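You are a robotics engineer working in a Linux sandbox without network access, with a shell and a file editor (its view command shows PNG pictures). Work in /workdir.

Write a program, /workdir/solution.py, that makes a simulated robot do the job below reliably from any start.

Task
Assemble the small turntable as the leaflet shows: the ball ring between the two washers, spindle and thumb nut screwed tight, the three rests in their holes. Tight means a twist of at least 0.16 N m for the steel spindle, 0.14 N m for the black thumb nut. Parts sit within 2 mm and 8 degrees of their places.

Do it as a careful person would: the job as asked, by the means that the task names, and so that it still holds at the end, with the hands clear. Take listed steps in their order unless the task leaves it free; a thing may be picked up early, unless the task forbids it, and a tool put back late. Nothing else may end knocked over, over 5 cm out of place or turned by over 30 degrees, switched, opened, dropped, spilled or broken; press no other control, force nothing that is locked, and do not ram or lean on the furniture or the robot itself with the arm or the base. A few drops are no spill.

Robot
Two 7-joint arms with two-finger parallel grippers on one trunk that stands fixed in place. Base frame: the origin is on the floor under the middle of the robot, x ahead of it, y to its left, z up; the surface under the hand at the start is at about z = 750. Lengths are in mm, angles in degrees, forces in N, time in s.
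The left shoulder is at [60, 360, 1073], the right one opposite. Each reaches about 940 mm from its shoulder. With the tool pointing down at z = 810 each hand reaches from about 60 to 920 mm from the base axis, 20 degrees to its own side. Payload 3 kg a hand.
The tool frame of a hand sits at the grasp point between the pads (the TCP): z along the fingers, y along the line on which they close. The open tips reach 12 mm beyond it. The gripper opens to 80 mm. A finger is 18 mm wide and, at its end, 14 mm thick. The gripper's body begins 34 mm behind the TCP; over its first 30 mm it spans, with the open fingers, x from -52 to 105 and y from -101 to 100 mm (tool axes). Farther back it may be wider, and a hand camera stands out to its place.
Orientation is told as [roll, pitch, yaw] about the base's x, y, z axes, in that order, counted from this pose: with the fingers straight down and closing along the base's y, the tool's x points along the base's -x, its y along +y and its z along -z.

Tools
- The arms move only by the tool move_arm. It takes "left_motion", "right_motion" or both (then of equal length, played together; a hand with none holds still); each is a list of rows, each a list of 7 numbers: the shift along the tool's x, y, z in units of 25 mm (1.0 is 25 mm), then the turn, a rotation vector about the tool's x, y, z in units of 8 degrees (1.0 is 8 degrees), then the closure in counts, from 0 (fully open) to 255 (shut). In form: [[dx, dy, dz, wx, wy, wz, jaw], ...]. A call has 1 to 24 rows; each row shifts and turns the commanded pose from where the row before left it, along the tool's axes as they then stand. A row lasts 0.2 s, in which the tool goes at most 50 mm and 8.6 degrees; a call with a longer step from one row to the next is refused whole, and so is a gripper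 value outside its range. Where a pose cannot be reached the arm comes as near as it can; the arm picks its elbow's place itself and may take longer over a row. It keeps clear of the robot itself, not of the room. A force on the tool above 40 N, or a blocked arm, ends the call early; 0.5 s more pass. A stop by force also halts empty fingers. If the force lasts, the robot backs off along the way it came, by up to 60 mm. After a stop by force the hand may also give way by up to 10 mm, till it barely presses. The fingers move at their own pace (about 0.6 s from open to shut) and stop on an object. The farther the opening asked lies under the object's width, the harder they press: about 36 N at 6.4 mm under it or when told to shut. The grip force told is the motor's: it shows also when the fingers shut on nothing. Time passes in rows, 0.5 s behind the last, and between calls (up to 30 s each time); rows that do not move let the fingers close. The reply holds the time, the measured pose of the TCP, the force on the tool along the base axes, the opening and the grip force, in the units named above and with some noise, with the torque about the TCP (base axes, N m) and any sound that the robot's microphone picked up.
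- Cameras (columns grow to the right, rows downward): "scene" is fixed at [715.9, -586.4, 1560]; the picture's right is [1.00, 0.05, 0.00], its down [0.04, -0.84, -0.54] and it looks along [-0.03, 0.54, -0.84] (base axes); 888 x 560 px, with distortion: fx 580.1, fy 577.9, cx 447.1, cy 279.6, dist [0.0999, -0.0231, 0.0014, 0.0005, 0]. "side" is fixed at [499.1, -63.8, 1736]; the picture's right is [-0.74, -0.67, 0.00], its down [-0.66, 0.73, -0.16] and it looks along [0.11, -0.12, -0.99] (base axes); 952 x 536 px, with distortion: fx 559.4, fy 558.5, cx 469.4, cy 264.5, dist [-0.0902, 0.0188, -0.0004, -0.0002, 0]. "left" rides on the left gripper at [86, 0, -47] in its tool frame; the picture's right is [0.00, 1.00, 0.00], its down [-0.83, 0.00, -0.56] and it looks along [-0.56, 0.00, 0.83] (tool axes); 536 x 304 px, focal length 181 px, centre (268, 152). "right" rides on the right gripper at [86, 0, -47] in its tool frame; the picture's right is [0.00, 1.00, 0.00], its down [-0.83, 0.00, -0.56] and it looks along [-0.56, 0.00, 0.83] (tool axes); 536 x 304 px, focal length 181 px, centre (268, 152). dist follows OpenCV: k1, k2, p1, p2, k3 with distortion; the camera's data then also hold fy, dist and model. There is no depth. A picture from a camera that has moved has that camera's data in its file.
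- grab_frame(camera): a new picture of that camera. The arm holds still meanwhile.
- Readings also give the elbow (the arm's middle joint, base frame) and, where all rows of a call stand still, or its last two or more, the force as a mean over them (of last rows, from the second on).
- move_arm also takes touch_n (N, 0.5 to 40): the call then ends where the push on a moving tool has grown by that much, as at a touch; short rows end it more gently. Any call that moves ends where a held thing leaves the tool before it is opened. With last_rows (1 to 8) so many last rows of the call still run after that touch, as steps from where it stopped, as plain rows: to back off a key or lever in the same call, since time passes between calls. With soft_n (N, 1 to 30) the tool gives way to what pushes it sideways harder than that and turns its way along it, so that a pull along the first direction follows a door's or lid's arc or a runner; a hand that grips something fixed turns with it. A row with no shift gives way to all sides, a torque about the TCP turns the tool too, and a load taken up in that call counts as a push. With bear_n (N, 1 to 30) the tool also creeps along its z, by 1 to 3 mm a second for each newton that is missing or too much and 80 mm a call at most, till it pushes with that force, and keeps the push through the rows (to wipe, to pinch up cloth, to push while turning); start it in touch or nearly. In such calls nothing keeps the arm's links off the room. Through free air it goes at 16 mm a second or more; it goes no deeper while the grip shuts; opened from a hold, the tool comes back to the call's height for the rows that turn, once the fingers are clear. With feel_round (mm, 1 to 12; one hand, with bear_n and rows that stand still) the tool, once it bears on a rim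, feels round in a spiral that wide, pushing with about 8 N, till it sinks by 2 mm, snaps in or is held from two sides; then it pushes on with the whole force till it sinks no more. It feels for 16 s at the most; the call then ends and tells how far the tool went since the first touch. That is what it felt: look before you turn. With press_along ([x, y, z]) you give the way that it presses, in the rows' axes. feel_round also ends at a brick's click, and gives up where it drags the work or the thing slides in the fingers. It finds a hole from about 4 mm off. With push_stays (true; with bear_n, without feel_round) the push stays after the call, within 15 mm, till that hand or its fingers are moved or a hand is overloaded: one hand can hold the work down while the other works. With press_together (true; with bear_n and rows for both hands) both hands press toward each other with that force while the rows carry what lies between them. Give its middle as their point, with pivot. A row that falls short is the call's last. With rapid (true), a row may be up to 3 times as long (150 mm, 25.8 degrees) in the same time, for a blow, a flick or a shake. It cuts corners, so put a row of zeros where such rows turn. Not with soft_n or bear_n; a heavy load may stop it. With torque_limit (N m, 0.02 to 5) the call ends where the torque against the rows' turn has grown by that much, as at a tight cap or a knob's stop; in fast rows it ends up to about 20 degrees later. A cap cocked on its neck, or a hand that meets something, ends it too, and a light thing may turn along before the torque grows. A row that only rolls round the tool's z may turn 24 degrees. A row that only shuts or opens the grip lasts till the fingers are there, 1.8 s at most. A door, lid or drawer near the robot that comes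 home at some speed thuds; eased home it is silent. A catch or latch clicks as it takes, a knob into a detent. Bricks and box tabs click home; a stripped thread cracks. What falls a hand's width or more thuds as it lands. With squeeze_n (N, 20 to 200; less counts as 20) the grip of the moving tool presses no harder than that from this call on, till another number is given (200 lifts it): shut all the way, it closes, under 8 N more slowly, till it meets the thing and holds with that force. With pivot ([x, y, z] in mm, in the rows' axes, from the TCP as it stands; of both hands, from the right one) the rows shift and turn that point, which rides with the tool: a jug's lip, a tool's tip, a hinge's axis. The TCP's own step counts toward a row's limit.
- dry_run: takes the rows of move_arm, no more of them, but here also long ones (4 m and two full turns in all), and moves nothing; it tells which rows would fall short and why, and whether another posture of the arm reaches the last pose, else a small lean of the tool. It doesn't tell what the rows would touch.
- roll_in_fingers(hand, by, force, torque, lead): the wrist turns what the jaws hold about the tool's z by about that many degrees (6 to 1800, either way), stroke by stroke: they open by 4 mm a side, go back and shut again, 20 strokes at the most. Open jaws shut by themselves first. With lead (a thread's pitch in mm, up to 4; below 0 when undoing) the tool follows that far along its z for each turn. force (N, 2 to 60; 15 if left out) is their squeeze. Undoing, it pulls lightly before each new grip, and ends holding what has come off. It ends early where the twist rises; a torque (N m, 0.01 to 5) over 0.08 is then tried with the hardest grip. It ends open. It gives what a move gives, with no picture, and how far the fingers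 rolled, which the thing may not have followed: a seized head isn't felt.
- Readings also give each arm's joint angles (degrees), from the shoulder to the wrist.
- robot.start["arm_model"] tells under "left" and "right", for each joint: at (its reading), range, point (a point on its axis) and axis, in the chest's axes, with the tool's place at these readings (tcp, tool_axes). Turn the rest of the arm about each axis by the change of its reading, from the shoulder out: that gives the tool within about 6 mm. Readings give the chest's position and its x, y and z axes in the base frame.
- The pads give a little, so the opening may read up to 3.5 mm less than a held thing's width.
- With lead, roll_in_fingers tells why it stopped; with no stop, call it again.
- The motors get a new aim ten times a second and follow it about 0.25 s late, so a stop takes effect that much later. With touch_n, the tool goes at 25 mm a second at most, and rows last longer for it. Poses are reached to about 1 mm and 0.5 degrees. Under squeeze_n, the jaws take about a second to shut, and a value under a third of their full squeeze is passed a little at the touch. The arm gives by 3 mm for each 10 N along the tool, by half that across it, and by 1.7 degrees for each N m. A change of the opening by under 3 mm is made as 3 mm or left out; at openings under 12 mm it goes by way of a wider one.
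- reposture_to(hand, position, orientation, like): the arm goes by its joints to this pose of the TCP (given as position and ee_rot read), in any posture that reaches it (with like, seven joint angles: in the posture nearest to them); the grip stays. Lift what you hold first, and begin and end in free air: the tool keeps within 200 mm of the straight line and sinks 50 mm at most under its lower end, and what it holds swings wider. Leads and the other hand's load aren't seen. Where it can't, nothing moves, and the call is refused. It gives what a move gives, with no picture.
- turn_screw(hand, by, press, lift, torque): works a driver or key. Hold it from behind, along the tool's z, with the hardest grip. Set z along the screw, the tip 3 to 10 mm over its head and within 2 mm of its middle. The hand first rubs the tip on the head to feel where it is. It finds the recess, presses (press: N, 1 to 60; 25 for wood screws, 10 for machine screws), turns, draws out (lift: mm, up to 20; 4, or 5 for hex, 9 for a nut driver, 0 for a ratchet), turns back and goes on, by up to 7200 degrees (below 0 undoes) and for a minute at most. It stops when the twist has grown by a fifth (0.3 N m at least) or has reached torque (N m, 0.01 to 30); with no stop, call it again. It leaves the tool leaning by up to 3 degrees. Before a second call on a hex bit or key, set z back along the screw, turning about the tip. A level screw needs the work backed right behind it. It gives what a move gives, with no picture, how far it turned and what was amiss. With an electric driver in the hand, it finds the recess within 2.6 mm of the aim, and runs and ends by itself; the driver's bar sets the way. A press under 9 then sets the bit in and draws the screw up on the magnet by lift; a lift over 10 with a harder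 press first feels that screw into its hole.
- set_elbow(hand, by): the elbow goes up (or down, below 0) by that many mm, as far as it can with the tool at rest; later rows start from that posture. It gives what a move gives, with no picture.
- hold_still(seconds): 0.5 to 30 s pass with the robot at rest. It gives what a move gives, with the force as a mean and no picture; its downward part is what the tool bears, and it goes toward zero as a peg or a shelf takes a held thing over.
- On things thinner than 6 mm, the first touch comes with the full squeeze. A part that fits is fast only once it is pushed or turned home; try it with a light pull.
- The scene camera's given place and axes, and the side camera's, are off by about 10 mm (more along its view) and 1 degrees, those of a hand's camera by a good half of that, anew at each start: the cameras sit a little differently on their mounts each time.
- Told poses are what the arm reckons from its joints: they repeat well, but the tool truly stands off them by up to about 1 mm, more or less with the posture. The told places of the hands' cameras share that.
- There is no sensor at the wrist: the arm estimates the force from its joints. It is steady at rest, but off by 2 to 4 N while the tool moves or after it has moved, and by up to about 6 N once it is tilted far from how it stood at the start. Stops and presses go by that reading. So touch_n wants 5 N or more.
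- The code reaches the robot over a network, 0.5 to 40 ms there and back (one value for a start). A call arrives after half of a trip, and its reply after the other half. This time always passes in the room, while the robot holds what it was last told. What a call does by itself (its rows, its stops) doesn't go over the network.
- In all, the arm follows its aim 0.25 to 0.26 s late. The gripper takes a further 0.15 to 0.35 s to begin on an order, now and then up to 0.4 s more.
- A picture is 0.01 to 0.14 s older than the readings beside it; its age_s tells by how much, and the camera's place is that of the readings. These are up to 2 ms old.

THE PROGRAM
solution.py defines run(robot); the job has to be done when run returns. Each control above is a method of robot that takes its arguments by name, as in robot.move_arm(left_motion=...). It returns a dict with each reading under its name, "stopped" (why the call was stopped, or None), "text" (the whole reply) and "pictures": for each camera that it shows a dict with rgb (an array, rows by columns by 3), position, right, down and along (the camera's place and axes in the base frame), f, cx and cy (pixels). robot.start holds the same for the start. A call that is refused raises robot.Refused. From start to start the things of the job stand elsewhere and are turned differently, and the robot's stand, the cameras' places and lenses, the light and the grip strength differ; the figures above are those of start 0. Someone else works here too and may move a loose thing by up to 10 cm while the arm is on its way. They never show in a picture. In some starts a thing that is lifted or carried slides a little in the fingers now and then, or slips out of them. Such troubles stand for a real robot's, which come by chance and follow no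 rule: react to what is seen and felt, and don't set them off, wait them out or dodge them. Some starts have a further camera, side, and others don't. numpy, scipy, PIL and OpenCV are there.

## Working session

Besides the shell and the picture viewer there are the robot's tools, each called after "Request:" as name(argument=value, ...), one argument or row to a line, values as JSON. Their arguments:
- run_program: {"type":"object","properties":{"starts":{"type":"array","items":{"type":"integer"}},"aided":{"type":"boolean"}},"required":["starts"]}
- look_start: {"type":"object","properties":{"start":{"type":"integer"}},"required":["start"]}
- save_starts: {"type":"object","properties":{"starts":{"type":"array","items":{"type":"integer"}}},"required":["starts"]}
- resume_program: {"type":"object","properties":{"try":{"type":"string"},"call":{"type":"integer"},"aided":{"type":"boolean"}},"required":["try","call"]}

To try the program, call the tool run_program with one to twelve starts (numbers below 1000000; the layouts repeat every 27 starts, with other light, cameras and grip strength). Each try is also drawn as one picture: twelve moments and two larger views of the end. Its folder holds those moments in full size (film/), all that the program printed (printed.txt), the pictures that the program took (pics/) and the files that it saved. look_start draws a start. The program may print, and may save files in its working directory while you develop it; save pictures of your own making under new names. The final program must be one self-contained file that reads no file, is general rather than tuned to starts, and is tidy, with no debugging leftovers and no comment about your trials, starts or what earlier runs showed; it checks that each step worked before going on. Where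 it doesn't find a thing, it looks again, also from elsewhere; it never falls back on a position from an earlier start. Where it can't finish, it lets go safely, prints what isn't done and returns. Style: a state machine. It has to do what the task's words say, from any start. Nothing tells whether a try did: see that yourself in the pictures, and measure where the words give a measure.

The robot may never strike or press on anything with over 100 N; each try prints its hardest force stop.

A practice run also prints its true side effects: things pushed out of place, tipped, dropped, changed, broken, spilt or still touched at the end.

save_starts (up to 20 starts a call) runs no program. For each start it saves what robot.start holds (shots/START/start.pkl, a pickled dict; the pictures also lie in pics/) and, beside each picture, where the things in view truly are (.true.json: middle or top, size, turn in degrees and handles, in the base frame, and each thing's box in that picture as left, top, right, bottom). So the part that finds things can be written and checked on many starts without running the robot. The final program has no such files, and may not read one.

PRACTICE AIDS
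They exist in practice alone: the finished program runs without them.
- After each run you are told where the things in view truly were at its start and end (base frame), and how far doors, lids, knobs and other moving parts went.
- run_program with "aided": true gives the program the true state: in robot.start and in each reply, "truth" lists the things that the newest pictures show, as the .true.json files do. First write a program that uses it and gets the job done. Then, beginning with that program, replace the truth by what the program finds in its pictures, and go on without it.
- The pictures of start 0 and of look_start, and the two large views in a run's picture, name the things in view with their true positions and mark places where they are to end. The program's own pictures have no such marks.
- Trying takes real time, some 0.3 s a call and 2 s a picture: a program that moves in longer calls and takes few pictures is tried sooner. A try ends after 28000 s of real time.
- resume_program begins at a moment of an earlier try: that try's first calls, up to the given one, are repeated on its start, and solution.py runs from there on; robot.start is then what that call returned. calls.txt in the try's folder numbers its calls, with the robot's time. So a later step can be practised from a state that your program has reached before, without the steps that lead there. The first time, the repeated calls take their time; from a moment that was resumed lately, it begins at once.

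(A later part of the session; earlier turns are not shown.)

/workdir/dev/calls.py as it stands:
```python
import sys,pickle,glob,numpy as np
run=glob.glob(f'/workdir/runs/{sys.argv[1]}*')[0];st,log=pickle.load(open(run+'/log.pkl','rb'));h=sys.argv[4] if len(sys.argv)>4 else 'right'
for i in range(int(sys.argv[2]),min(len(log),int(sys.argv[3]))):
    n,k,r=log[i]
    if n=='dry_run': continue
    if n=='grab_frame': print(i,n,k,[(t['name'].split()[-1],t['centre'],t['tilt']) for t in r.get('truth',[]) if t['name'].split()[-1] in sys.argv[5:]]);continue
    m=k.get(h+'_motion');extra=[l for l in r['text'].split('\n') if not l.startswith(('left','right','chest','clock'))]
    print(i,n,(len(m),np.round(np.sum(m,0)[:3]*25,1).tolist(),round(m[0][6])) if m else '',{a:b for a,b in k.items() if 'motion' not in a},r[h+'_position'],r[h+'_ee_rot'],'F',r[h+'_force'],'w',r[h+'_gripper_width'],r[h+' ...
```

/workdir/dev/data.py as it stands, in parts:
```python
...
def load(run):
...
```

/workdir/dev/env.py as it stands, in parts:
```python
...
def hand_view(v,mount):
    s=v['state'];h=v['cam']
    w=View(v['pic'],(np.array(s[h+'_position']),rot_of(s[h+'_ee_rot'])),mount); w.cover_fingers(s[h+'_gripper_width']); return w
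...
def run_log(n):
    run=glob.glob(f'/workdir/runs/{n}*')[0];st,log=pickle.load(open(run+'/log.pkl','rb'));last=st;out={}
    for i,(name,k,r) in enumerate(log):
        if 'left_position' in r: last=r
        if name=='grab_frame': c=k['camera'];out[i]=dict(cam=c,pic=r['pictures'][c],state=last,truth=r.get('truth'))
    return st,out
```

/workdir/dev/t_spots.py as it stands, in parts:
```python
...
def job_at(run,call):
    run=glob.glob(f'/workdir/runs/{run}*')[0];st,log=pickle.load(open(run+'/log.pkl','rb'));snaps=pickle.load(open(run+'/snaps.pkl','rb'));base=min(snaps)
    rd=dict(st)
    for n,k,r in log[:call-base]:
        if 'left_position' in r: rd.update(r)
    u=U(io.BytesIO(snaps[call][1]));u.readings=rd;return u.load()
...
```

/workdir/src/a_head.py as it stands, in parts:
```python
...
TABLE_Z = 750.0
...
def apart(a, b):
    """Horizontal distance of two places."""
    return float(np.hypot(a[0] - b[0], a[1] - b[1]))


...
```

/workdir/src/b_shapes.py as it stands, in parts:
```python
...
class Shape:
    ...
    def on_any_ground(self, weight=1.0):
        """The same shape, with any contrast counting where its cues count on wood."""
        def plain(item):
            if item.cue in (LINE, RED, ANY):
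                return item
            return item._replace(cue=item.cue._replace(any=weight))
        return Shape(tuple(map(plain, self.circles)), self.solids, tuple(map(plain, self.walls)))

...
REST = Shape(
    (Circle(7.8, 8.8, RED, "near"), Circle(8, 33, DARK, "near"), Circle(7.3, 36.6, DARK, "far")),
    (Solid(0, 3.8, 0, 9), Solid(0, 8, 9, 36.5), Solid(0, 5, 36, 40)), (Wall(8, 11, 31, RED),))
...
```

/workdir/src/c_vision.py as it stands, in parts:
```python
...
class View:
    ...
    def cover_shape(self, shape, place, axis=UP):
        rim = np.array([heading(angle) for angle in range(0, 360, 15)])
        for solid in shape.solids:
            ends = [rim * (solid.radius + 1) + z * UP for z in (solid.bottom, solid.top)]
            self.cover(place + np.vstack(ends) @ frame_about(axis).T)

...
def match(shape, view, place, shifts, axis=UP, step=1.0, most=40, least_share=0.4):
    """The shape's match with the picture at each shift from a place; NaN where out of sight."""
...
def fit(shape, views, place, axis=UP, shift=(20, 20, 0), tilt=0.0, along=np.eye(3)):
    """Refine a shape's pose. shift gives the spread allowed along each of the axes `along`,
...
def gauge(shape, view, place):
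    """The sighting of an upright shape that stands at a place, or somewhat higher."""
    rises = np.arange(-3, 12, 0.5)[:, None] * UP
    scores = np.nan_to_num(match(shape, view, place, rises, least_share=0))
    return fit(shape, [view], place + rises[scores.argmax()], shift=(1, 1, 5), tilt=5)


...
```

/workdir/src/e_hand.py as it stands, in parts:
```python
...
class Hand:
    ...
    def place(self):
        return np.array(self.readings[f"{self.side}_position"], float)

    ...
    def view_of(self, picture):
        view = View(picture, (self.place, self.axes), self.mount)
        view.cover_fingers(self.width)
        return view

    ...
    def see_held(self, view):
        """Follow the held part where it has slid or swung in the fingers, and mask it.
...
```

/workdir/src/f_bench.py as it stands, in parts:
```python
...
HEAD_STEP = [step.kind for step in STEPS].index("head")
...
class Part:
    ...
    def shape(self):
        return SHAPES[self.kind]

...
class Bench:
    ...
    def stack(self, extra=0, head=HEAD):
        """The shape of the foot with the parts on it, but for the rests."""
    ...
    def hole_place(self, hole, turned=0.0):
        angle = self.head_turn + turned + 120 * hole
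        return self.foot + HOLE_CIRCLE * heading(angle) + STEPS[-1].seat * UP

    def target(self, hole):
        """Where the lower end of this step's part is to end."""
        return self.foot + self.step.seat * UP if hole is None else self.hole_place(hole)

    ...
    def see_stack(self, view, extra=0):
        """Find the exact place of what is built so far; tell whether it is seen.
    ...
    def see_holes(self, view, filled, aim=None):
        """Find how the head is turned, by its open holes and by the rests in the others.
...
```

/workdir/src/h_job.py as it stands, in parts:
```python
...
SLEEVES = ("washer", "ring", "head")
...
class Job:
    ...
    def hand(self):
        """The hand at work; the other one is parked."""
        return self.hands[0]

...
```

```bash
cd /workdir; cat dev/t_spots.py | head -20; cat > dev/t_rise.py <<'E'
exec(open('/workdir/dev/t_spots.py').read().split("if __name__==")[0])
import os
rows=[]
for run in sorted(glob.glob('/workdir/runs/0[456]*')):
    name=os.path.basename(run)
    if not os.path.exists(run+'/snaps.pkl') or not name[:3] in('049','058','062','042','044','045','046','047','048'): continue
    S=pickle.load(open(run+'/snaps.pkl','rb'))
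    if min(S)!=0: continue
    st,V=run_log(name)
    for n,(state,_) in sorted(S.items()):
        if state!='INSPECT': continue
        try: job=job_at(name,n)
        except Exception as e: print(name,'ERR',e); break
        part,b=job.part,job.bench
        if part.kind in SLEEVES: continue
        later=[i for i in V if i>=n]
        if not later: continue
        v=V[later[0]]; view=hand_view(v,job.hand.mount)
        if not b.see_stack(view,extra=1): continue
        filled=b.filled+[job.hole]*(part.kind=='rest')
        if b.done>=HEAD_STEP: b.see_holes(view,filled)
        t=b.target(job.hole); seen=gauge(part.shape.on_any_ground(),view,t)
        base=gauge(b.stack(),view,b.foot)
        tz=[x['centre'][2] for x in (v['truth'] or []) if x['name'].split()[-1]==part.kind and apart(np.array(x['centre']),t)<6]
        want={'spindle':809,'nut':840,'rest':830}[part.kind]
        if seen.quality>0.6 and tz:
            rows.append((part.kind,seen.place[2]-t[2],base.place[2]-TABLE_Z,base.quality,tz[0]-want,name,n))
pickle.dump(rows,open('/workdir/dev/rise.pkl','wb'))
for k in('spindle','nut','rest'):
    a=np.array([r[1:5] for r in rows if r[0]==k])
    print(k,len(a)); 
    for lab,x in(('raw',a[:,0]-a[:,3]),('base',a[:,1]),('rel',a[:,0]-a[:,1]-a[:,3]),('q',a[:,2]),('true',a[:,3])): print('  ',lab,np.percentile(x,[0,5,25,50,75,95,100]))
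E
timeout 550 python dev/t_rise.py
```

```text
exec(open('/workdir/dev/t_held2.py').read().split("if __name__")[0])
def job_at(run,call):
    run=glob.glob(f'/workdir/runs/{run}*')[0];st,log=pickle.load(open(run+'/log.pkl','rb'));snaps=pickle.load(open(run+'/snaps.pkl','rb'));base=min(snaps)
    rd=dict(st)
    for n,k,r in log[:call-base]:
        if 'left_position' in r: rd.update(r)
    u=U(io.BytesIO(snaps[call][1]));u.readings=rd;return u.load()
if __name__=='__main__':
  for run in sorted(glob.glob('/workdir/runs/049*')+glob.glob('/workdir/runs/042*')):
    n=int(re.search(r'#(\d+) \S+ 0 spindle APPROACH',open(run+'/notes.txt').read())[1]);job=job_at(run.split('/')[-1],n);b=job.bench
    part=[p for p in b.loose if p.kind=='spindle'][0];pts=b.obstacles(part)
    out=[]
    for shares in((.5,),(.25,.5,.75)):
        spots=[a+s*(c-a) for a,c in combinations_with_replacement(b.spots,2) for s in shares]
        room=np.array([np.linalg.norm((pts-s)[:,:2],axis=1).min() for s in spots]);out.append(np.round(np.sort(room)[::-1][:5]))
    print(run[-13:],*out)
spindle 34
   raw [-0.25 -0.06  0.38  0.61  0.97  1.46  1.72]
   base [-0.58 -0.21 -0.01  0.08  0.22  0.59  0.82]
   rel [-0.3  -0.01  0.34  0.5   0.81  1.19  1.24]
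   q [0.74 0.76 0.78 0.79 0.8  0.81 0.84]
   true [0. 0. 0. 0. 0. 9. 9.]
nut 38
   raw [-0.49 -0.32  0.05  0.25  0.41  0.91  1.9 ]
   base [-1.23 -0.81 -0.38 -0.24 -0.08  0.81  1.38]
   rel [-0.46 -0.06  0.34  0.49  0.63  0.95  1.12]
   q [0.8  0.82 0.87 0.87 0.89 0.9  0.91]
   true [0. 0. 0. 0. 0. 8. 8.]
rest 69
   raw [-1.1  -0.58 -0.05  0.47  1.78  2.92  3.37]
   base [-1.38 -0.75 -0.51  0.06  1.48  1.75  1.91]
   rel [-0.8  -0.56  0.21  0.52  0.83  1.37  1.6 ]
   q [0.74 0.79 0.87 0.9  0.92 0.95 0.96]
   true [0. 0. 0. 0. 0. 0. 0.]
```

```bash
cd /workdir; sed -n 192,250p runs/062_start3024/notes.txt | cut -c1-170; python dev/calls.py 062_start3024 297 323 right | cut -c1-170
```

```text
    held [0.   0.   0.76] swing 0 0.92 (2.33 0.54 0.55 0.38 0.33 0.33 0.36 0.24 0.16)
#256 t620 4 head SEAT foot[649, -69, 767]t0 head[649, -69, 881]t0
    entry [0.14 0.25 2.88]
    seat True [ 0.38  0.23 -0.62] (-0.80 0.80 -3.10) stopped in row 16 (r
#261 t630 4 head INSPECT foot[649, -69, 767]t0 head[649, -69, 821]t0
    stack [ 0.33  0.16 -0.  ] 0.97 0.91
    holes 14 2.95 0.55
    hole 0 [0. 0. 0.] 0.00
    hole 1 [-0.56 -0.64  0.  ] 1.00
    hole 2 [-0.38 -0.1   0.  ] 1.00
#264 t632 5 nut PLAN foot[649, -69, 767]t0 nut[475, -189, 755]t0
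    plan 20.41 ([ 475.46 -188.67  764.  ] 15.00 0) (right (28 44.00 5.50) None)
#264 t632 5 nut APPROACH 
    part [-0.55  0.43  0.  ] 0.98 1.00
#268 t638 5 nut GRASP foot[649, -69, 767]t0 nut[475, -189, 755]t0
    grasp [ 0.8  -0.46  0.9 ] 26.80 27.60
#272 t644 5 nut ALIGN 
    goal 7.63 ([649.67 -68.7  857.2 ] 30.00 -0.00) None
    SOUND heard: thud
    INJECTED
#274 t649 5 nut RECOVER 
    DROPPED [ 584.6 -113.4  890.8] None
#275 t650 5 nut HUNT 
    hunt (([ 529.71 -149.56  749.96] 0.00 0.99) ([ 529.71 -149.56  749.97] 0.00 0.99) ([ 530.77 -155.02  756.01] 90.00 0.50) ([ 524.96 -148.5   758.41] 122.83 0.48) ([ 52
    truth nut[530, -150, 755]t0
    found [ 529.71 -149.56  755.46] [ 0. -0.  1.]
#281 t660 5 nut PLAN foot[649, -69, 767]t0 nut[530, -150, 755]t0
    plan 20.51 ([ 529.71 -149.56  763.96] 33.22 0) (right (28 44.00 5.50) None)
#282 t673 5 nut APPROACH 
    stray 0.99
#287 t684 5 nut GRASP foot[649, -69, 767]t0 nut[530, -150, 755]t0
    grasp [-0.11  0.06 -0.46] 27.00 28.00
#294 t695 5 nut ALIGN 
    goal 8.02 ([649.05 -69.04 855.84] 15.00 0.00) None
    held [ 0.   -0.    2.14] swing 0 0.95 (2.20 1.74 1.56 1.24 0.86 0.89 0.78 0.91 0.74)
    stack [ 0.95 -0.06  0.  ] 0.61 0.43
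#297 t699 5 nut SEAT foot[649, -69, 767]t0 nut[649, -69, 882]t0
    entry [ 0.2  -0.01  3.9 ]
    seat True [0.45 0.22 2.9 ] (4.00 3.00 -1.50) stopped in row 4 (ri
    held [-0.    0.   -1.17] swing 0 0.79 (1.93 1.46 1.64 0.99 1.03 1.05 0.72 1.13 1.03)
#304 t708 5 nut ALIGN 
    goal 8.24 ([650.   -69.09 853.7 ] 15.00 0.00) None
    held [-0.    0.   -1.18] swing 0 0.75 (2.08 1.63 1.69 1.19 0.90 0.86 0.88 0.90 0.72)
    stack [-0.51 -0.25  0.  ] 0.48 0.34
    stack [-1.1 -0.1  2. ] 0.96 0.93
#307 t710 5 nut SEAT foot[649, -69, 767]t0 nut[648, -70, 881]t0
    entry [-0.1  -0.01  3.9 ]
    seat True [0.03 0.12 2.6 ] (4.30 3.00 -0.50) stopped in row 3 (ri
    held [-0.    0.   -0.61] swing 0 0.98 (2.16 1.54 1.65 0.99 0.78 1.00 0.98 0.78 1.06)
#315 t720 5 nut ALIGN 
    goal 8.24 ([648.9  -69.19 853.7 ] 15.00 0.00) None
    held [-0.    0.   -0.63] swing 0 0.93 (2.26 1.75 1.71 1.22 0.93 0.96 0.75 0.84 0.75)
    stack [1.05 0.2  0.  ] 0.45 0.30
    stack [0.55 0.19 2.  ] 0.96 0.94
#318 t722 5 nut SEAT foot[649, -69, 767]t0 nut[648, -69, 880]t0
    entry [-0.06  0.1   2.4 ]
    seat True [-0.01  0.07  2.4 ] (0.90 0.10 -0.40) stopped in row 3 (ri
    held [-0.    0.   -0.71] swing 0 0.95 (2.12 1.51 1.66 0.99 0.83 0.99 1.04 1.01 1.01)
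#322 t727 5 nut SCREW 
297 move_arm (3, [-1.2, -0.1, 12.8], 255) {} [650.4, -68.5, 878.0] [0.1, 0.1, 15.1] F [0.0, 0.6, 0.4] w 27.0 28.3 
298 move_arm (5, [0.5, -0.5, 21.3], 255) {'touch_n': 8} [650.6, -68.6, 856.2] [0.0, -0.3, 14.7] F [0.2, 0.5, -0.6] w 26.6 28.4 stopped in row 5 (right hand): the force on
299 move_arm (4, [0.7, -0.3, -0.0], 255) {} [650.6, -68.6, 856.2] [0.0, -0.3, 14.7] F [2.9, 3.0, -2.0] w 26.6 28.1 
300 move_arm (4, [0.4, -0.2, -0.0], 255) {} [650.6, -68.6, 856.2] [0.0, -0.3, 14.7] F [2.7, 3.3, -2.3] w 26.6 28.0 
301 move_arm (4, [0.2, -0.1, -0.0], 255) {} [650.2, -69.1, 857.6] [0.1, -0.5, 14.8] F [3.2, 4.2, 0.0] w 26.6 28.0 
302 move_arm (10, [0.2, -0.0, 18.9], 255) {'touch_n': 7} [650.4, -68.9, 856.6] [0.1, -0.3, 14.7] F [4.0, 3.0, -1.5] w 26.6 27.9 stopped in row 4 (right hand): the force o
303 grab_frame {'camera': 'right'} []
304 move_arm (4, [-0.2, 0.0, -29.9], 255) {} [649.0, -70.2, 885.7] [0.0, -0.2, 14.7] F [1.6, 1.1, -1.6] w 26.6 28.0 
305 move_arm (3, [-1.3, 0.8, -3.0], 255) {} [649.7, -68.9, 889.1] [0.0, -0.2, 15.2] F [0.5, 1.8, -1.0] w 26.6 28.1 
306 grab_frame {'camera': 'right'} []
307 move_arm (3, [0.9, -0.1, 11.4], 255) {} [649.0, -69.4, 877.5] [0.0, 0.1, 14.8] F [0.6, 1.7, -0.5] w 26.6 27.9 
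308 move_arm (5, [0.0, 0.2, 20.8], 255) {'touch_n': 8} [650.2, -68.7, 856.3] [0.0, 0.1, 14.9] F [1.6, 3.9, -1.1] w 26.6 27.8 
309 move_arm (4, [1.4, -0.1, 0.0], 255) {} [650.1, -68.7, 856.3] [0.0, 0.0, 14.8] F [5.2, 5.1, -2.0] w 26.6 27.9 
310 move_arm (4, [0.6, -0.1, 0.0], 255) {} [649.6, -69.0, 857.1] [0.1, -0.2, 14.9] F [5.9, 5.4, -1.7] w 26.6 28.7 
311 move_arm (4, [0.2, -0.0, -0.0], 255) {} [649.4, -68.9, 858.0] [0.1, -0.2, 14.9] F [8.1, 6.0, -1.6] w 26.6 27.8 
312 move_arm (4, [0.2, -0.1, -0.0], 255) {} [648.8, -69.2, 857.6] [0.1, -0.1, 14.9] F [7.2, 5.6, -0.4] w 26.6 28.1 
313 move_arm (10, [0.0, -0.0, 18.9], 255) {'touch_n': 7} [648.9, -69.1, 856.3] [0.1, -0.2, 14.9] F [4.3, 3.0, -0.5] w 26.6 27.5 stopped in row 3 (right hand): the force o
314 grab_frame {'camera': 'right'} []
315 move_arm (4, [-0.1, 0.0, -30.1], 255) {} [647.5, -70.4, 886.5] [0.1, -0.1, 14.9] F [-0.1, 0.9, -0.8] w 26.6 27.7 
316 move_arm (3, [-1.7, 0.8, -2.2], 255) {} [649.1, -68.6, 888.8] [0.1, -0.1, 14.9] F [-0.6, 1.1, -0.7] w 26.6 27.2 
317 grab_frame {'camera': 'right'} []
318 move_arm (3, [-0.2, -0.5, 11.1], 255) {} [649.3, -70.1, 877.5] [-0.2, 0.3, 15.2] F [-1.0, 0.4, 0.5] w 26.6 28.0 
319 move_arm (5, [-0.5, 1.0, 20.8], 255) {'touch_n': 8} [649.4, -68.9, 856.1] [-0.2, -0.2, 15.2] F [2.0, -0.3, -1.6] w 26.6 27.6 stopped in row 5 (right hand): the force 
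320 move_arm (9, [0.1, 0.1, 17.4], 255) {'touch_n': 7} [649.4, -68.9, 856.1] [-0.2, -0.2, 15.3] F [0.9, 0.1, -0.4] w 26.6 28.2 stopped in row 3 (right hand): the force on
321 grab_frame {'camera': 'right'} []
322 roll_in_fingers  {'hand': 'right', 'by': 850, 'force': 15, 'torque': 0.26, 'lead': 1.25} [648.9, -69.4, 852.2] [-0.5, 0.7, 64.8] F [2.0, 1.5, -1.3] w 41.7 0.0 fingers
```

```bash
cd /workdir; cat > dev/t_rise2.py <<'E'
exec(open('/workdir/dev/t_spots.py').read().split("if __name__==")[0])
for name in sys.argv[1:]:
    run=glob.glob(f'/workdir/runs/{name}*')[0]
    S=pickle.load(open(run+'/snaps.pkl','rb')); st,V=run_log(name)
    for n,(state,_) in sorted(S.items()):
        if state not in('INSPECT',): continue
        job=job_at(name,n); b=job.bench
        v=V[min(i for i in V if i>=n)]; view=hand_view(v,job.hand.mount)
        if not b.see_stack(view,extra=1): continue
        base=fit(b.stack(1),[view],b.foot,shift=(5,5,5)); base=fit(b.stack(1),[view],base.place,shift=(5,5,5))
        T={x['name'].split()[-1]:x['centre'] for x in v['truth'] or []}
        s=v['state'];h=v['cam']
        print(n,job.part.kind,h,base.place-np.array([*T.get('foot',[0,0])[:2],750]),round(base.quality,2),T.get('head',[0]*3)[2],np.round(s[h+'_position']),np.round(s[h+'_joint angles']),round(v['pic']['age_s'],2))
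E
python dev/t_rise2.py 062_start3024 062_start3027 | cut -c1-170
```

```text
65 spindle right [-0.28 -0.34 -0.13] 1.0 761.0 [613. -86. 890.] [ 22.  25.   4. 112.  -3.  43.   2.] 0.1
131 washer right [ 0.18 -0.54 -0.16] 1.0 761.0 [613. -87. 890.] [ 43.  26. -18. 112.  11.  43.  -7.] 0.1
155 ring right [-0.32 -0.81 -0.16] 0.92 761.0 [614. -87. 890.] [ 44.  26. -18. 112.  12.  44.  -8.] 0.09
219 washer right [-0.16 -0.14 -0.18] 1.0 761.0 [613. -87. 890.] [ 16.  26.  11. 112.  -7.  43.   5.] 0.09
261 head right [ 0.16  0.   -0.08] 0.97 821.0 [613. -87. 890.] [ -8.  31.  37. 111. -25.  46.  16.] 0.09
331 nut right [ 0.6  -0.2   1.47] 0.96 821.0 [614. -87. 890.] [-95. -53. 112. 108.  57.  62. -34.] 0.09
341 nut right [ 0.79 -0.15  1.36] 0.96 821.0 [ 640. -107.  889.] [-104.  -49.  118.  105.   51.   58.  -82.] 0.09
390 rest right [1.37 0.02 1.64] 0.94 821.0 [690. -62. 890.] [-107.  -64.  112.   87.   62.   71.  -30.] 0.07
400 rest right [ 1.31 -0.09  1.76] 0.9 821.0 [696. -68. 890.] [-111.  -60.  118.   87.   55.   67.  -78.] 0.09
410 rest right [ 1.23 -0.17  1.46] 0.95 821.0 [704. -67. 890.] [-115.  -56.  124.   85.   49.   65. -126.] 0.1
420 rest right [ 0.89 -0.06  1.93] 0.94 821.0 [688. -62. 891.] [-107.  -63.  113.   88.   61.   71.  -30.] 0.1
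429 rest right [ 0.99 -0.16  1.52] 0.89 821.0 [696. -67. 890.] [-110.  -60.  118.   87.   56.   68.  -78.] 0.09
439 rest right [0.84 0.02 1.44] 0.95 821.0 [704. -67. 890.] [-115.  -57.  124.   85.   50.   65. -125.] 0.08
449 rest right [0.67 0.24 1.56] 0.93 821.0 [687. -62. 890.] [-107.  -64.  113.   88.   61.   71.  -30.] 0.08
460 rest right [0.68 0.03 1.73] 0.9 821.0 [695. -68. 890.] [-110.  -60.  117.   87.   56.   68.  -78.] 0.09
469 rest right [ 1.01 -0.01  1.51] 0.95 821.0 [703. -67. 889.] [-115.  -57.  124.   85.   50.   66. -126.] 0.07
479 rest right [0.9  0.08 1.71] 0.94 821.0 [688. -63. 889.] [-107.  -64.  113.   88.   61.   71.  -30.] 0.08
70 spindle right [-0.44  0.32 -0.32] 1.0 761.0 [504.   2. 890.] [ 34.  19.   6. 122.  -3.  39.   2.] 0.02
172 washer right [-0.19  0.43 -0.1 ] 1.0 761.0 [502.   3. 890.] [ 39.  19.   0. 123.  -0.  38.   0.] 0.04
265 ring right [-0.05  0.24 -0.19] 0.92 761.0 [502.   3. 890.] [ 34.  19.   6. 123.  -2.  38.   2.] 0.04
317 washer right [-0.14  0.64 -0.45] 0.95 761.0 [501.   4. 890.] [ 18.  20.  21. 122. -12.  39.   9.] 0.05
377 head right [-0.7   0.03 -0.12] 0.97 821.0 [503.   3. 890.] [ -1.  25.  41. 122. -24.  42.  17.] 0.03
425 nut right [-0.24  0.17 -0.41] 0.96 821.0 [501.   3. 890.] [-76. -45. 111. 119.  53.  55. -34.] 0.04
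557 rest left [0.69 0.27 1.53] 0.92 821.0 [574.  47. 890.] [-84. -61. 104. 111.  66.  68. -38.] 0.03
567 rest left [0.93 0.4  1.67] 0.8 821.0 [581.  51. 890.] [-88. -55. 109. 111.  60.  63. -86.] 0.05
576 rest left [0.74 0.83 1.37] 0.73 821.0 [589.  49. 889.] [ -92.  -49.  115.  109.   54.   59. -133.] 0.03
650 rest left [0.15 0.26 1.79] 0.89 821.0 [510. -14. 890.] [-71. -76.  94. 114.  78.  80. -42.] 0.03
660 rest left [0.74 0.41 1.92] 0.87 821.0 [517. -10. 890.] [-72. -73.  96. 113.  76.  78. -93.] 0.04
669 rest left [0.89 0.65 1.66] 0.91 821.0 [526. -14. 890.] [ -74.  -70.   98.  111.   74.   75. -142.] 0.02
680 rest left [0.57 0.37 1.94] 0.88 821.0 [513. -13. 890.] [-71. -76.  94. 113.  79.  80. -43.] 0.03
689 rest left [0.69 0.74 1.7 ] 0.88 821.0 [518.  -9. 890.] [-73. -73.  96. 113.  77.  78. -93.] 0.04
698 rest left [0.89 0.51 1.47] 0.93 821.0 [527. -13. 890.] [ -75.  -70.   98.  111.   74.   76. -142.] 0.05
```

```bash
cd /workdir; cat > dev/t_rise3.py <<'E'
exec(open('/workdir/dev/t_spots.py').read().split("if __name__==")[0])
import os
rows=[]
for run in sorted(glob.glob('/workdir/runs/0[456]*')):
    name=os.path.basename(run)
    if not os.path.exists(run+'/snaps.pkl') or not name[:3] in sys.argv[1:]: continue
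    S=pickle.load(open(run+'/snaps.pkl','rb'))
    if min(S)!=0: continue
    st,V=run_log(name); keys=sorted(S)
    for n,nx in zip(keys,keys[1:]):
        state=S[n][0]
        if state not in('INSPECT','ALIGN'): continue
        later=[i for i in V if n<=i<nx]
        if not later: continue
        try: job=job_at(name,n)
        except Exception as e: print(name,'ERR',e); break
        part,b,hand=job.part,job.bench,job.hand
        v=V[later[0]]; hand.readings.update(v['state']); view=hand.view_of(v['pic']); extra=int(state=='INSPECT')
        if not extra:
            if part.kind=='head' or not hand.held: continue
            hand.see_held(view)
            for f in b.filled: view.cover_shape(REST,b.hole_place(f))
        if not b.see_stack(view,extra): continue
        T={x['name'].split()[-1]:x['centre'] for x in v['truth'] or []}
        if 'foot' not in T: continue
        true=np.array([*T['foot'][:2],750])
        f=fit(b.stack(extra),[view],b.foot,shift=(2,2,1)); f=fit(b.stack(extra),[view],f.place,shift=(2,2,1))
        f1=fit(b.stack(extra),[view],b.foot,shift=(2,2,1))
        rows.append((name,n,state,part.kind,b.foot-true,f1.place-true,f.place-true,f1.quality,v['state'][hand.side+'_joint angles'][2]))
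pickle.dump(rows,open('/workdir/dev/rise_%s.pkl'%sys.argv[1],'wb'))
E
(timeout 560 python dev/t_rise3.py 049 042 &  timeout 560 python dev/t_rise3.py 062 058; wait); python - <<'E'
import pickle,numpy as np
np.set_printoptions(precision=2,suppress=True)
R=pickle.load(open('dev/rise_049.pkl','rb'))+pickle.load(open('dev/rise_062.pkl','rb'))
for s in('ALIGN','INSPECT'):
  for k in('spindle','washer','ring','head','nut','rest'):
    r=[x for x in R if x[2]==s and x[3]==k]
    if not r: continue
    p=lambda a:np.percentile(a,[50,90,100])
    print(s,k,len(r),'xy fixed',p([np.hypot(*x[4][:2]) for x in r]),'free',p([np.hypot(*x[5][:2]) for x in r]),'z',np.percentile([x[5][2] for x in r],[0,10,50,90,100]),'2nd',max(abs(x[6]-x[5]).max() for x in r).round(2))
E
```

```text
ALIGN spindle 28 xy fixed [0.84 1.24 1.87] free [0.85 1.21 1.81] z [-0.58 -0.27  0.15  0.5   1.32] 2nd 0.29
ALIGN washer 54 xy fixed [0.76 1.56 1.89] free [0.8  1.48 1.75] z [-0.64 -0.42  0.11  0.47  1.05] 2nd 0.26
ALIGN ring 22 xy fixed [0.76 1.51 1.78] free [0.83 1.47 1.76] z [-0.3  -0.14  0.06  0.52  0.71] 2nd 0.21
ALIGN nut 24 xy fixed [0.95 1.63 2.17] free [0.87 1.63 2.03] z [-0.81 -0.62 -0.28  1.1   1.74] 2nd 0.06
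ALIGN rest 53 xy fixed [1.01 2.03 2.54] free [0.9  1.77 2.08] z [-1.78 -0.88 -0.28  0.48  1.8 ] 2nd 0.15
INSPECT spindle 42 xy fixed [0.77 1.33 1.75] free [0.76 1.35 1.8 ] z [-0.69 -0.25 -0.08  0.16  0.39] 2nd 0.12
INSPECT washer 52 xy fixed [0.66 1.47 2.07] free [0.69 1.49 1.99] z [-0.77 -0.35 -0.05  0.3   0.51] 2nd 0.26
INSPECT ring 26 xy fixed [0.74 1.55 2.02] free [0.72 1.52 1.94] z [-0.75 -0.3   0.01  0.27  0.38] 2nd 0.18
INSPECT head 23 xy fixed [1.01 1.7  2.14] free [1.06 1.55 1.93] z [-0.81 -0.54 -0.27  0.21  0.38] 2nd 0.03
INSPECT nut 52 xy fixed [1.13 1.91 2.4 ] free [1.06 1.74 2.27] z [-1.16 -0.62 -0.21  0.15  1.42] 2nd 0.06
INSPECT rest 79 xy fixed [0.93 1.78 2.16] free [0.96 1.67 2.19] z [-1.32 -0.71 -0.02  1.65  1.91] 2nd 0.08
```

```bash
cd /workdir; grep -n "TABLE_Z" src/*.py | cut -c1-170; cat src/g_plan.py; cat dev/sub.py
```

```text
src/a_head.py:21:TABLE_Z = 750.0
src/d_search.py:49:    return [at_height(middle + turn(yaw * UP) @ [x, y, 0], TABLE_Z + z) for _, x, y, z in HOLDER]
src/d_search.py:56:        charts = {kind: np.pad(maximum_filter(chart(SHAPES[kind], view, area, TABLE_Z + z), 3), 40)
src/d_search.py:67:            votes.append((view, cell_place(area, best[1], TABLE_Z), best[0]))
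src/f_bench.py:121:        level = oddness < 15 and abs(points[:, 2].min() - TABLE_Z) < 10
src/f_bench.py:158:            ranked = search(shape, views, area, TABLE_Z, taken)
src/f_bench.py:166:        pegs = [surface(PEG, at_height(part.place, TABLE_Z)) for part in parts
src/f_bench.py:169:        self.spots = [at_height(place, TABLE_Z) for place in [self.foot] + [p.place for p in parts]]
src/f_bench.py:174:        grounds = [(area_round(spot, 150), TABLE_Z + 10)]
src/f_bench.py:176:            grounds += [(area_round(self.foot, 75), TABLE_Z + z)
src/f_bench.py:202:                self.foot = at_height(sighting.place, TABLE_Z)
src/g_plan.py:20:    TABLE_Z + z for z in (100, 140, 155, 250, 320))
src/g_plan.py:61:    return np.minimum(nearest, pose.place[2] - depths(pose, boxes) - TABLE_Z)
src/h_job.py:180:        hand.feel_down(TABLE_Z + hang(hand.pose, None) - 1, 7, stride=3)
src/h_job.py:181:        self.part.place, self.part.strayed = at_height(hand.place, TABLE_Z), True
src/h_job.py:205:        ranked = search(shape, self.overviews, WORKSPACE, TABLE_Z)
src/h_job.py:270:            if bench.done > HEAD_STEP and self.part.middle[2] < TABLE_Z + STEPS[HEAD_STEP].seat:
src/h_job.py:352:        return raised(pose, TABLE_Z + self.bench.step.mouth - end[2])
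src/h_job.py:364:            dev_note("seat", hand.held_end[2] - TABLE_Z - seat)  # DEV
src/h_job.py:373:        dev_note("seat", borne, hand.held_end - at_height(self.bench.target(self.hole), TABLE_Z + aim), hand.readings[f"{hand.side}_force"], str(hand.rea
src/h_job.py:374:        if hand.held_end[2] > TABLE_Z + aim + 2:
src/h_job.py:376:        if hand.held_end[2] > TABLE_Z + highest and kind not in THREADS:
src/h_job.py:379:        height = hand.held_end[2] - TABLE_Z
src/h_job.py:385:        self.part.place, self.part.axis = at_height(self.bench.target(self.hole), TABLE_Z + aim), UP
src/h_job.py:501:        part.place, part.strayed = at_height(hand.place, TABLE_Z), True
# --------------------------------------------------------------------------- choosing poses

# A grip: the part's width, the heights on it that the pads may take (the best first), and how
# far beyond the TCP they take it.
Grip = namedtuple("Grip", "width heights depth")
GRIPS = {"spindle": Grip(20, (41, 34, 48), 0), "washer": Grip(40, (2,), 4),
         "ring": Grip(40, (3,), 3), "head": Grip(42, (17,), 6), "nut": Grip(28, (5.5,), 8.5),
         "rest": Grip(16, (25, 19, 31), 0)}

# A slender part that lies out of the way can be fetched lengthwise: by its flange, or by its ends.
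LENGTHWISE = {"spindle": Grip(12, (15,), 20), "rest": Grip(40, (20,), 0)}

# A thread: its pitch, the twist to ask for and the twist that counts as tight (N m).
Thread = namedtuple("Thread", "pitch torque tight")
THREADS = {"spindle": Thread(1.5, 0.28, 0.16), "nut": Thread(1.25, 0.26, 0.14)}
SAFETY = 1.15

# Heights: the top of the low things on the table, and those of the TCP for looking and parking.
LOW_TOP, CLOSE_VIEW, HUNTING_VIEW, HIGH_VIEW, PARKED = (
    TABLE_Z + z for z in (100, 140, 155, 250, 320))

# Palm, camera, the palm's back and wrist, as ranges along the tool's x, y and z.
BODY = (((-34, 34), (-102, 102), (-130, -35)), ((30, 108), (-27, 27), (-130, -35)),
        ((-53, -30), (-45, 45), (-130, -34)), ((-60, 60), (-60, 60), (-270, -130)))
LEAST_GAP, AMPLE_GAP = 1.5, 15.0
WIDE_PLAY, NARROW_PLAY = 16.0, 8.0
YAWS = np.arange(0, 360, 15)
LEANS = (0, 8, -8, 15, -15, 22, -22, 30, -30, -40, -50)
SET_DOWN_LEANS = (-50, 22)
HEAD_TURNS = np.arange(-160, 181, 20)
CHANGE_COST, SET_DOWN_COST = 10.0, 200.0

# The hands stay ahead of this x; a part this far from the foot can be taken in any way.
NEAREST_X, CLEAR_OF_HEAD = 330.0, 220.0

Choice = namedtuple("Choice", "cost pose detail", defaults=(None,))
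NO_CHOICE = Choice(np.inf, None)
Grasp = namedtuple("Grasp", "width opening height")
Pick = namedtuple("Pick", "hand grasp hole")


def hand_boxes(openings):
    """The hand's body and what its fingers sweep between two openings: box, axis, low and high."""
    boxes = list(BODY)
    for side in (-1, 1):
        for half, thick, z in ((9, 14, (-10, TIP - 1.2)), (11, 27, (-35, -10))):
            boxes.append(((-half, half), sorted(side * (np.array(openings) / 2 + [0, thick])), z))
    return np.array(boxes, float)


def depths(pose, boxes):
    """How far each box reaches under the TCP."""
    return -(boxes * tool_axes(pose)[2][:, None]).min(2).sum(1)


def gaps(pose, points, openings=(0, FULL_OPENING)):
    """How far each of the hand's boxes stays from these points and from the table."""
    boxes, local = hand_boxes(openings), (points - pose.place) @ tool_axes(pose)
    outside = np.maximum(boxes[:, None, :, 0] - local, local - boxes[:, None, :, 1])
    nearest = np.linalg.norm(np.maximum(outside, 0), axis=2).min(1, initial=np.inf)
    return np.minimum(nearest, pose.place[2] - depths(pose, boxes) - TABLE_Z)


def hang(pose, held):
    """How far the lowest point of the hand, or of what it holds, lies under the TCP."""
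    lowest = depths(pose, hand_boxes((0, FULL_OPENING))).max()
    if held:
        points = surface(held.shape, held.offset, held.axis) @ tool_axes(pose).T
        lowest = max(lowest, -points[:, 2].min())
    return float(lowest)


def poses_round(spot, offset, yaws, lean, openings, points, most_lift=0):
    """Poses that bring an offset in the tool's axes down to a spot, rated by their crowding.

    A pose that does not clear the points is lifted a little, or else left out."""
    points = points[np.linalg.norm((points - spot)[:, :2], axis=1) < 150 + 2 * abs(lean)]
    choices = []
    for yaw in yaws:
        pose = Pose(spot, yaw, lean)
        pose = shifted(pose, -tool_axes(pose) @ offset)
        for lift in np.arange(0, most_lift + 0.1):
            room = gaps(raised(pose, lift), points, openings)
            if room.min() < LEAST_GAP:
                continue
            if all(gaps(raised(pose, lift + up), points, openings).min() > 0 for up in (20, 45)):
                crowding = np.sum(np.maximum(1 - room / AMPLE_GAP, 0) ** 2)
                choices.append(Choice(10 * crowding + lift, raised(pose, lift)))
            break
    return choices


def rated_for(hand, choices):
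    """The choices that this hand can take, with its effort added to their cost, the best first."""
    rated = []
    for cost, pose, detail in choices:
        pose = pose._replace(yaw=nearest_angle(pose.yaw, hand.middle_yaw(pose.place)))
        over = raised(pose, max(CLOSE_VIEW + 25 - pose.place[2], 45))
        spare = min(hand.spare_reach(pose), hand.spare_reach(over))
        swing = abs(pose.yaw - hand.azimuth(pose.place))
        failures = sum(apart(pose.place, other.place) < 80 and abs(pose.yaw - other.yaw) < 25
                       and abs(pose.lean - other.lean) < 25 for other in hand.shunned)
        strain = max(0.0, -hand.spare_turn(pose), -hand.spare_room(pose))
        if spare >= 0 and strain <= 20 and (abs(pose.lean) < STEEP or swing <= 125):
            cost += swing / 60 + max(0.0, 15 - spare) / 2 + 3 * strain + 30 * failures ** 2
            rated.append(Choice(cost, pose, detail))
    return sorted(rated, key=lambda choice: choice.cost)


def easiest(hand, choices):
    """The best choice that the hand reaches."""
    return next((choice for choice in rated_for(hand, choices)[:8] if hand.reaches(choice.pose)),
                NO_CHOICE)


def grasp_of(place, axes, part, height):
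    """How a part comes to sit in fingers at this place; they centre it and set it square."""
    axis = part.axis @ axes
    axis = unit(axis * ([0, 1, 0] if abs(axis[1]) > 0.7 else [1, 0, 1]))
    spot = (part.place + height * part.axis - place) @ axes * [1, 0, 1]
    return Held(IN_THE_AIR[part.kind], spot - height * axis, axis)


def upright_lean(held):
    """The lean of the tool that sets the held part upright; none does if it is held lengthwise."""
    x, y, z = held.axis
    return np.inf if abs(y) > 0.7 else float(np.degrees(np.arctan2(-x, -z)))


def laying_lean(kind, lean):
    """The lean for laying down a part that this lean would set upright.

    A rest cannot stand on its pin, and the camera is in the way of leaning far forward."""
    if np.isinf(lean):
        return 0.0
    stays_lying = {"rest": abs(lean), "spindle": lean}.get(kind, 0) > STEEP
    return lean - np.sign(lean) * LEVEL_TILTS[kind][-1] * stays_lying


def plan_goal(bench, hand, part, held, holes, yaws=YAWS):
    """The pose that sets a held part where the hand lets go of it, and into which hole."""
    step, lean, width = bench.step, upright_lean(held), GRIPS[part.kind].width
    if not -93 < lean < 35:
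        return NO_CHOICE
    points, choices = bench.obstacles(part), []
    for hole in holes:
        spot = bench.target(hole) + (step.mouth - step.seat) * (part.kind in THREADS) * UP
        # The far holes are filled first: a rest that has fallen over can go only into a near one.
        nearness = HOLE_CIRCLE + apart(bench.foot, hand.shoulder) - apart(spot, hand.shoulder)
        extra = (lean / 15) ** 2 + nearness / 10 * (abs(lean) < STEEP)
        choices += [Choice(cost + extra, pose, hole) for cost, pose, _ in
                    poses_round(spot, held.offset, yaws, lean, (width - 2, width + WIDE_PLAY),
                                points, 14 if part.kind in ("washer", "ring") else 0)]
    return easiest(hand, choices)


def grasps(bench, part):
    """Rated poses that take a part, each with its Grasp."""
    points = bench.obstacles()
    skews = {yaw: abs(part.axis @ heading(yaw + 90)) for yaw in YAWS + bearing(part.axis)}
    most_skew = 0.52 if part.kind in LENGTHWISE else 0.12
    ways = [(GRIPS[part.kind], {yaw: skew for yaw, skew in skews.items() if skew < most_skew})]
    if part.kind in LENGTHWISE:
        ways += [(LENGTHWISE[part.kind], {yaw: 0.6 for yaw, skew in skews.items() if skew > 0.95})]
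    for (width, heights, depth), yaws in ways:
        most_lift = np.clip(TIP - depth, 4, 11)
        flat = part.strayed and heights[0] < TIP
        for lean, play, height, aside in product(LEANS, (WIDE_PLAY, NARROW_PLAY),
                                                 heights if part.strayed else heights[:1],
                                                 (0, -6, 6) if flat else (0,)):
            extra = (abs(lean) / 2 + 25 * (play == NARROW_PLAY) + abs(height - heights[0])
                     + 5 * abs(aside))
            # Leaning pads get at a flat part only with their lower corners.
            offset = np.array([aside or 3.5 * np.sign(lean) * flat, 0, depth])
            for cost, pose, _ in poses_round(part.place + height * part.axis, offset, yaws, lean,
                                             [width + play] * 2, points, most_lift):
                yield Choice(cost + extra + 60 * yaws[pose.yaw], pose,
                             Grasp(width, width + play, height))


def plan_pick(bench, hands, part, holes):
    """The best way to take a part and bring it to its place; hands[0] is the one at work.

    A grasp that cannot set the part upright serves to lay it down elsewhere, at a cost."""
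    choices, best = list(grasps(bench, part)), NO_CHOICE
    for hand in hands:
        goals = {}
        for cost, pose, grasp in rated_for(hand, choices):
            cost += CHANGE_COST * (hand is not hands[0])
            if cost >= best.cost:
                break
            held = grasp_of(pose.place, tool_axes(pose), part, grasp.height)
            lean = np.round(upright_lean(held))
            if (lean, grasp.height) not in goals:
                goals[lean, grasp.height] = plan_goal(bench, hand, part, held, holes)
            goal, laying = goals[lean, grasp.height], laying_lean(part.kind, lean)
            cost += min(goal.cost, SET_DOWN_COST + abs(laying - np.clip(laying, *SET_DOWN_LEANS)))
            if cost < best.cost and hand.reaches(pose):
                best = Choice(cost, pose, Pick(hand, grasp, goal.detail if goal.pose else holes[0]))
    return best


def plan_set_down(bench, hands, part):
    """A pose just over a free spot, from which the held part can be taken up in a better way."""
    hand, other = hands
    lean = float(np.clip(laying_lean(part.kind, upright_lean(hand.held)), *SET_DOWN_LEANS))
    points, choices = bench.obstacles(part), []
    middle = hand.held.offset + part.shape.height / 2 * hand.held.axis
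    level = Pose(HERE[0], 0, lean)
    height = hang(level, hand.held) + tool_axes(level)[2] @ middle + 10
    for rank, spot in enumerate(bench.free_spots(part)[:20]):
        over = Pose(spot + height * UP, 0, lean)
        extra = rank / 2 + max(0.0, 40 - other.spare_reach(over)) / 8
        for cost, pose, _ in poses_round(over.place, middle, YAWS, lean, (0, FULL_OPENING), points):
            # What lies with its top toward the robot is the easiest to take up again.
            pointing = tool_axes(pose) @ hand.held.axis @ heading(hand.azimuth(spot))
            choices.append(Choice(cost + extra + 8 * (1 + pointing), pose))
    return easiest(hand, choices)


def plan_slide(bench, hands, part):
    """The slide of the turntable over the table that best clears a part lying under its head."""
    points = np.vstack([bench.holder, bench.leaflet]
                       + [surface(other.shape, other.place, other.axis) for other in bench.loose])

    def room(slide):
        return min(np.linalg.norm((points - bench.foot - slide)[:, :2], axis=1).min(), HEAD.radius)

    def in_reach(slide):
        over = Pose(at_height(bench.foot + slide, CLOSE_VIEW), 0, 0)
        return over.place[0] > NEAREST_X + HEAD.radius and any(
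            min(hand.spare_reach(over), hand.spare_room(over)) > 10 for hand in hands)

    slides = [length * heading(angle) for length in (45, 70, 95) for angle in YAWS]
    slides = [slide for slide in slides if in_reach(slide) and not bench.beyond(bench.foot + slide)
              and all(room(share * slide) >= room(0) for share in (0.25, 0.5, 0.75, 1))]
    return max([0 * UP] + slides, key=lambda slide: min(
        apart(bench.foot + slide, part.middle), CLEAR_OF_HEAD) - np.linalg.norm(slide) / 4)


def plan_head_turn(bench, hands, part, holes):
    """The turn of the head that brings an open hole to a hand that holds a rest nearly level."""
    axis = tilted(95, 0)
    held = Held(part.shape, -GRIPS[part.kind].heights[0] * axis, axis)
    costs = []
    for by in HEAD_TURNS:
        turned = copy(bench)
        turned.head_turn += by
        costs.append([min(plan_goal(turned, hand, part, held, holes).cost, SET_DOWN_COST)
                      for hand in hands])
    costs = np.array(costs)
    costs += (np.roll(costs, 1, 0) + np.roll(costs, -1, 0)) / 10
    return int(HEAD_TURNS[np.argmin(costs.min(1) + abs(HEAD_TURNS) / 20 - 30 * (HEAD_TURNS == 0))])
def sub(f,a,b):
    f='/workdir/src/'+f
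    s=open(f).read(); assert s.count(a)==1,(f,a,s.count(a)); open(f,'w').write(s.replace(a,b))
```

```bash
cd /workdir; python - <<'E'
import pickle,numpy as np,re,collections
np.set_printoptions(precision=2,suppress=True)
R=pickle.load(open('dev/rise_049.pkl','rb'))+pickle.load(open('dev/rise_062.pkl','rb'))
Z={(x[0],x[1]):x[5][2] for x in R}
out=collections.defaultdict(list)
for name in sorted({x[0] for x in R}):
    z=None
    for l in open(f'runs/{name}/notes.txt'):
        m=re.match(r'#(\d+) t\d+ (\d+) (\S+) (\w+)',l)
        if m:
            kind=m[3]; z=Z.get((name,int(m[1])),z) if m[4] in('ALIGN','INSPECT') else z; continue
        m=re.match(r'\s+seat True \[(.*?)\]',l)
        if m and z is not None: out['seat',kind].append((float(m[1].split()[2]),z))
        m=re.match(r'\s+press (\S+)',l)
        if m and z is not None: out['press',kind].append((float(m[1]),z))
for k,v in out.items():
    a=np.array(v); a=a[abs(a[:,0])<3.5]
    if len(a): print(k,len(a),'old',np.percentile(a[:,0],[0,10,50,90,100]),'new',np.percentile(a[:,0]-a[:,1],[0,10,50,90,100]))
E
```

```text
('seat', 'spindle') 28 old [-1.49 -0.62 -0.05  0.32  1.36] new [-1.21 -0.78 -0.19  0.21  0.87]
('press', 'washer') 60 old [-3.2  -2.33  0.3   0.8   1.5 ] new [-3.38 -2.22  0.21  0.72  1.17]
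('press', 'ring') 28 old [-3.   -0.45  0.25  0.73  1.3 ] new [-2.91 -0.39  0.2   0.78  1.08]
('press', 'head') 1 old [0.3 0.3 0.3 0.3 0.3] new [0.4 0.4 0.4 0.4 0.4]
('seat', 'head') 21 old [-1.18 -0.53  0.32  0.83  0.99] new [-0.59 -0.42  0.31  0.83  0.89]
('seat', 'rest') 50 old [-1.5  -1.4  -0.69  0.97  2.12] new [-1.58 -1.23 -0.48  0.81  2.24]
('seat', 'nut') 20 old [-3.2  -0.75  0.06  2.42  2.9 ] new [-2.39 -0.77  0.18  0.79  1.44]
('press', 'rest') 18 old [-1.2  -0.3   0.1   0.83  1.1 ] new [-2.   -1.81 -1.54 -0.89 -0.42]
```

```bash
cd /workdir; python - <<'E'
import glob,re
for f in sorted(glob.glob('runs/*/notes.txt')):
    kind=None
    for l in open(f):
        m=re.match(r'#(\d+) t\d+ (\d+) (\S+) (\w+)',l)
        if m: kind=m[3];n=m[1];continue
        if kind=='rest' and l.startswith('    press'): print(f.split('/')[1],n,l.strip()[:70])
E
```

```text
035_start24 485 press 7.30 0.00 [0.64 1.24 7.3 ] stopped in row 4 (ri
035_start24 491 press 7.40 0.00 [ 0.24 -0.36  7.4 ] stopped in row 4 (ri
041_start1090 64 press 1.10 0.00 [ 0.63 -0.44  1.1 ] stopped in row 4 (ri
042_start2005 595 press 8.00 0.00 [1.05 0.5  8.  ] stopped in row 4 (ri
042_start2005 602 press 7.80 0.00 [1.25 1.3  7.8 ] stopped in row 4 (ri
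049_start3004 403 press -1.20 0.00 [ 0.45  0.2  -1.2 ] None
062_start3024 393 press 0.90 0.00 [ 0.14 -0.05  0.9 ] stopped in row 4 (ri
062_start3024 404 press 0.30 0.00 [1.51 0.25 0.3 ] None
062_start3024 414 press 0.00 0.00 [1.5  0.05 0.  ] None
062_start3024 423 press 0.00 0.00 [0.8  0.02 0.  ] None
062_start3024 433 press 0.00 0.00 [1.45 0.31 0.  ] None
062_start3024 443 press -0.30 0.00 [ 1.74 -0.17 -0.3 ] None
062_start3024 452 press -0.20 0.00 [ 1.06  0.47 -0.2 ] None
062_start3024 463 press 0.10 0.00 [1.03 0.06 0.1 ] None
062_start3024 473 press -0.30 0.00 [ 1.06 -0.25 -0.3 ] None
062_start3024 482 press -0.30 0.00 [ 0.72  0.53 -0.3 ] None
062_start3027 561 press 1.10 0.00 [0.82 0.28 1.1 ] stopped in row 4 (le
062_start3027 570 press 0.30 0.00 [ 0.54 -0.03  0.3 ] None
062_start3027 654 press 0.80 0.00 [-0.09 -1.07  0.8 ] stopped in row 4 (le
062_start3027 663 press 0.20 0.00 [-0.29 -1.02  0.2 ] None
062_start3027 673 press 0.30 0.00 [ 0.27 -1.08  0.3 ] None
062_start3027 683 press 0.30 0.00 [ 0.29 -0.86  0.3 ] None
062_start3027 692 press 0.10 0.00 [-0.37 -1.2   0.1 ] None
```

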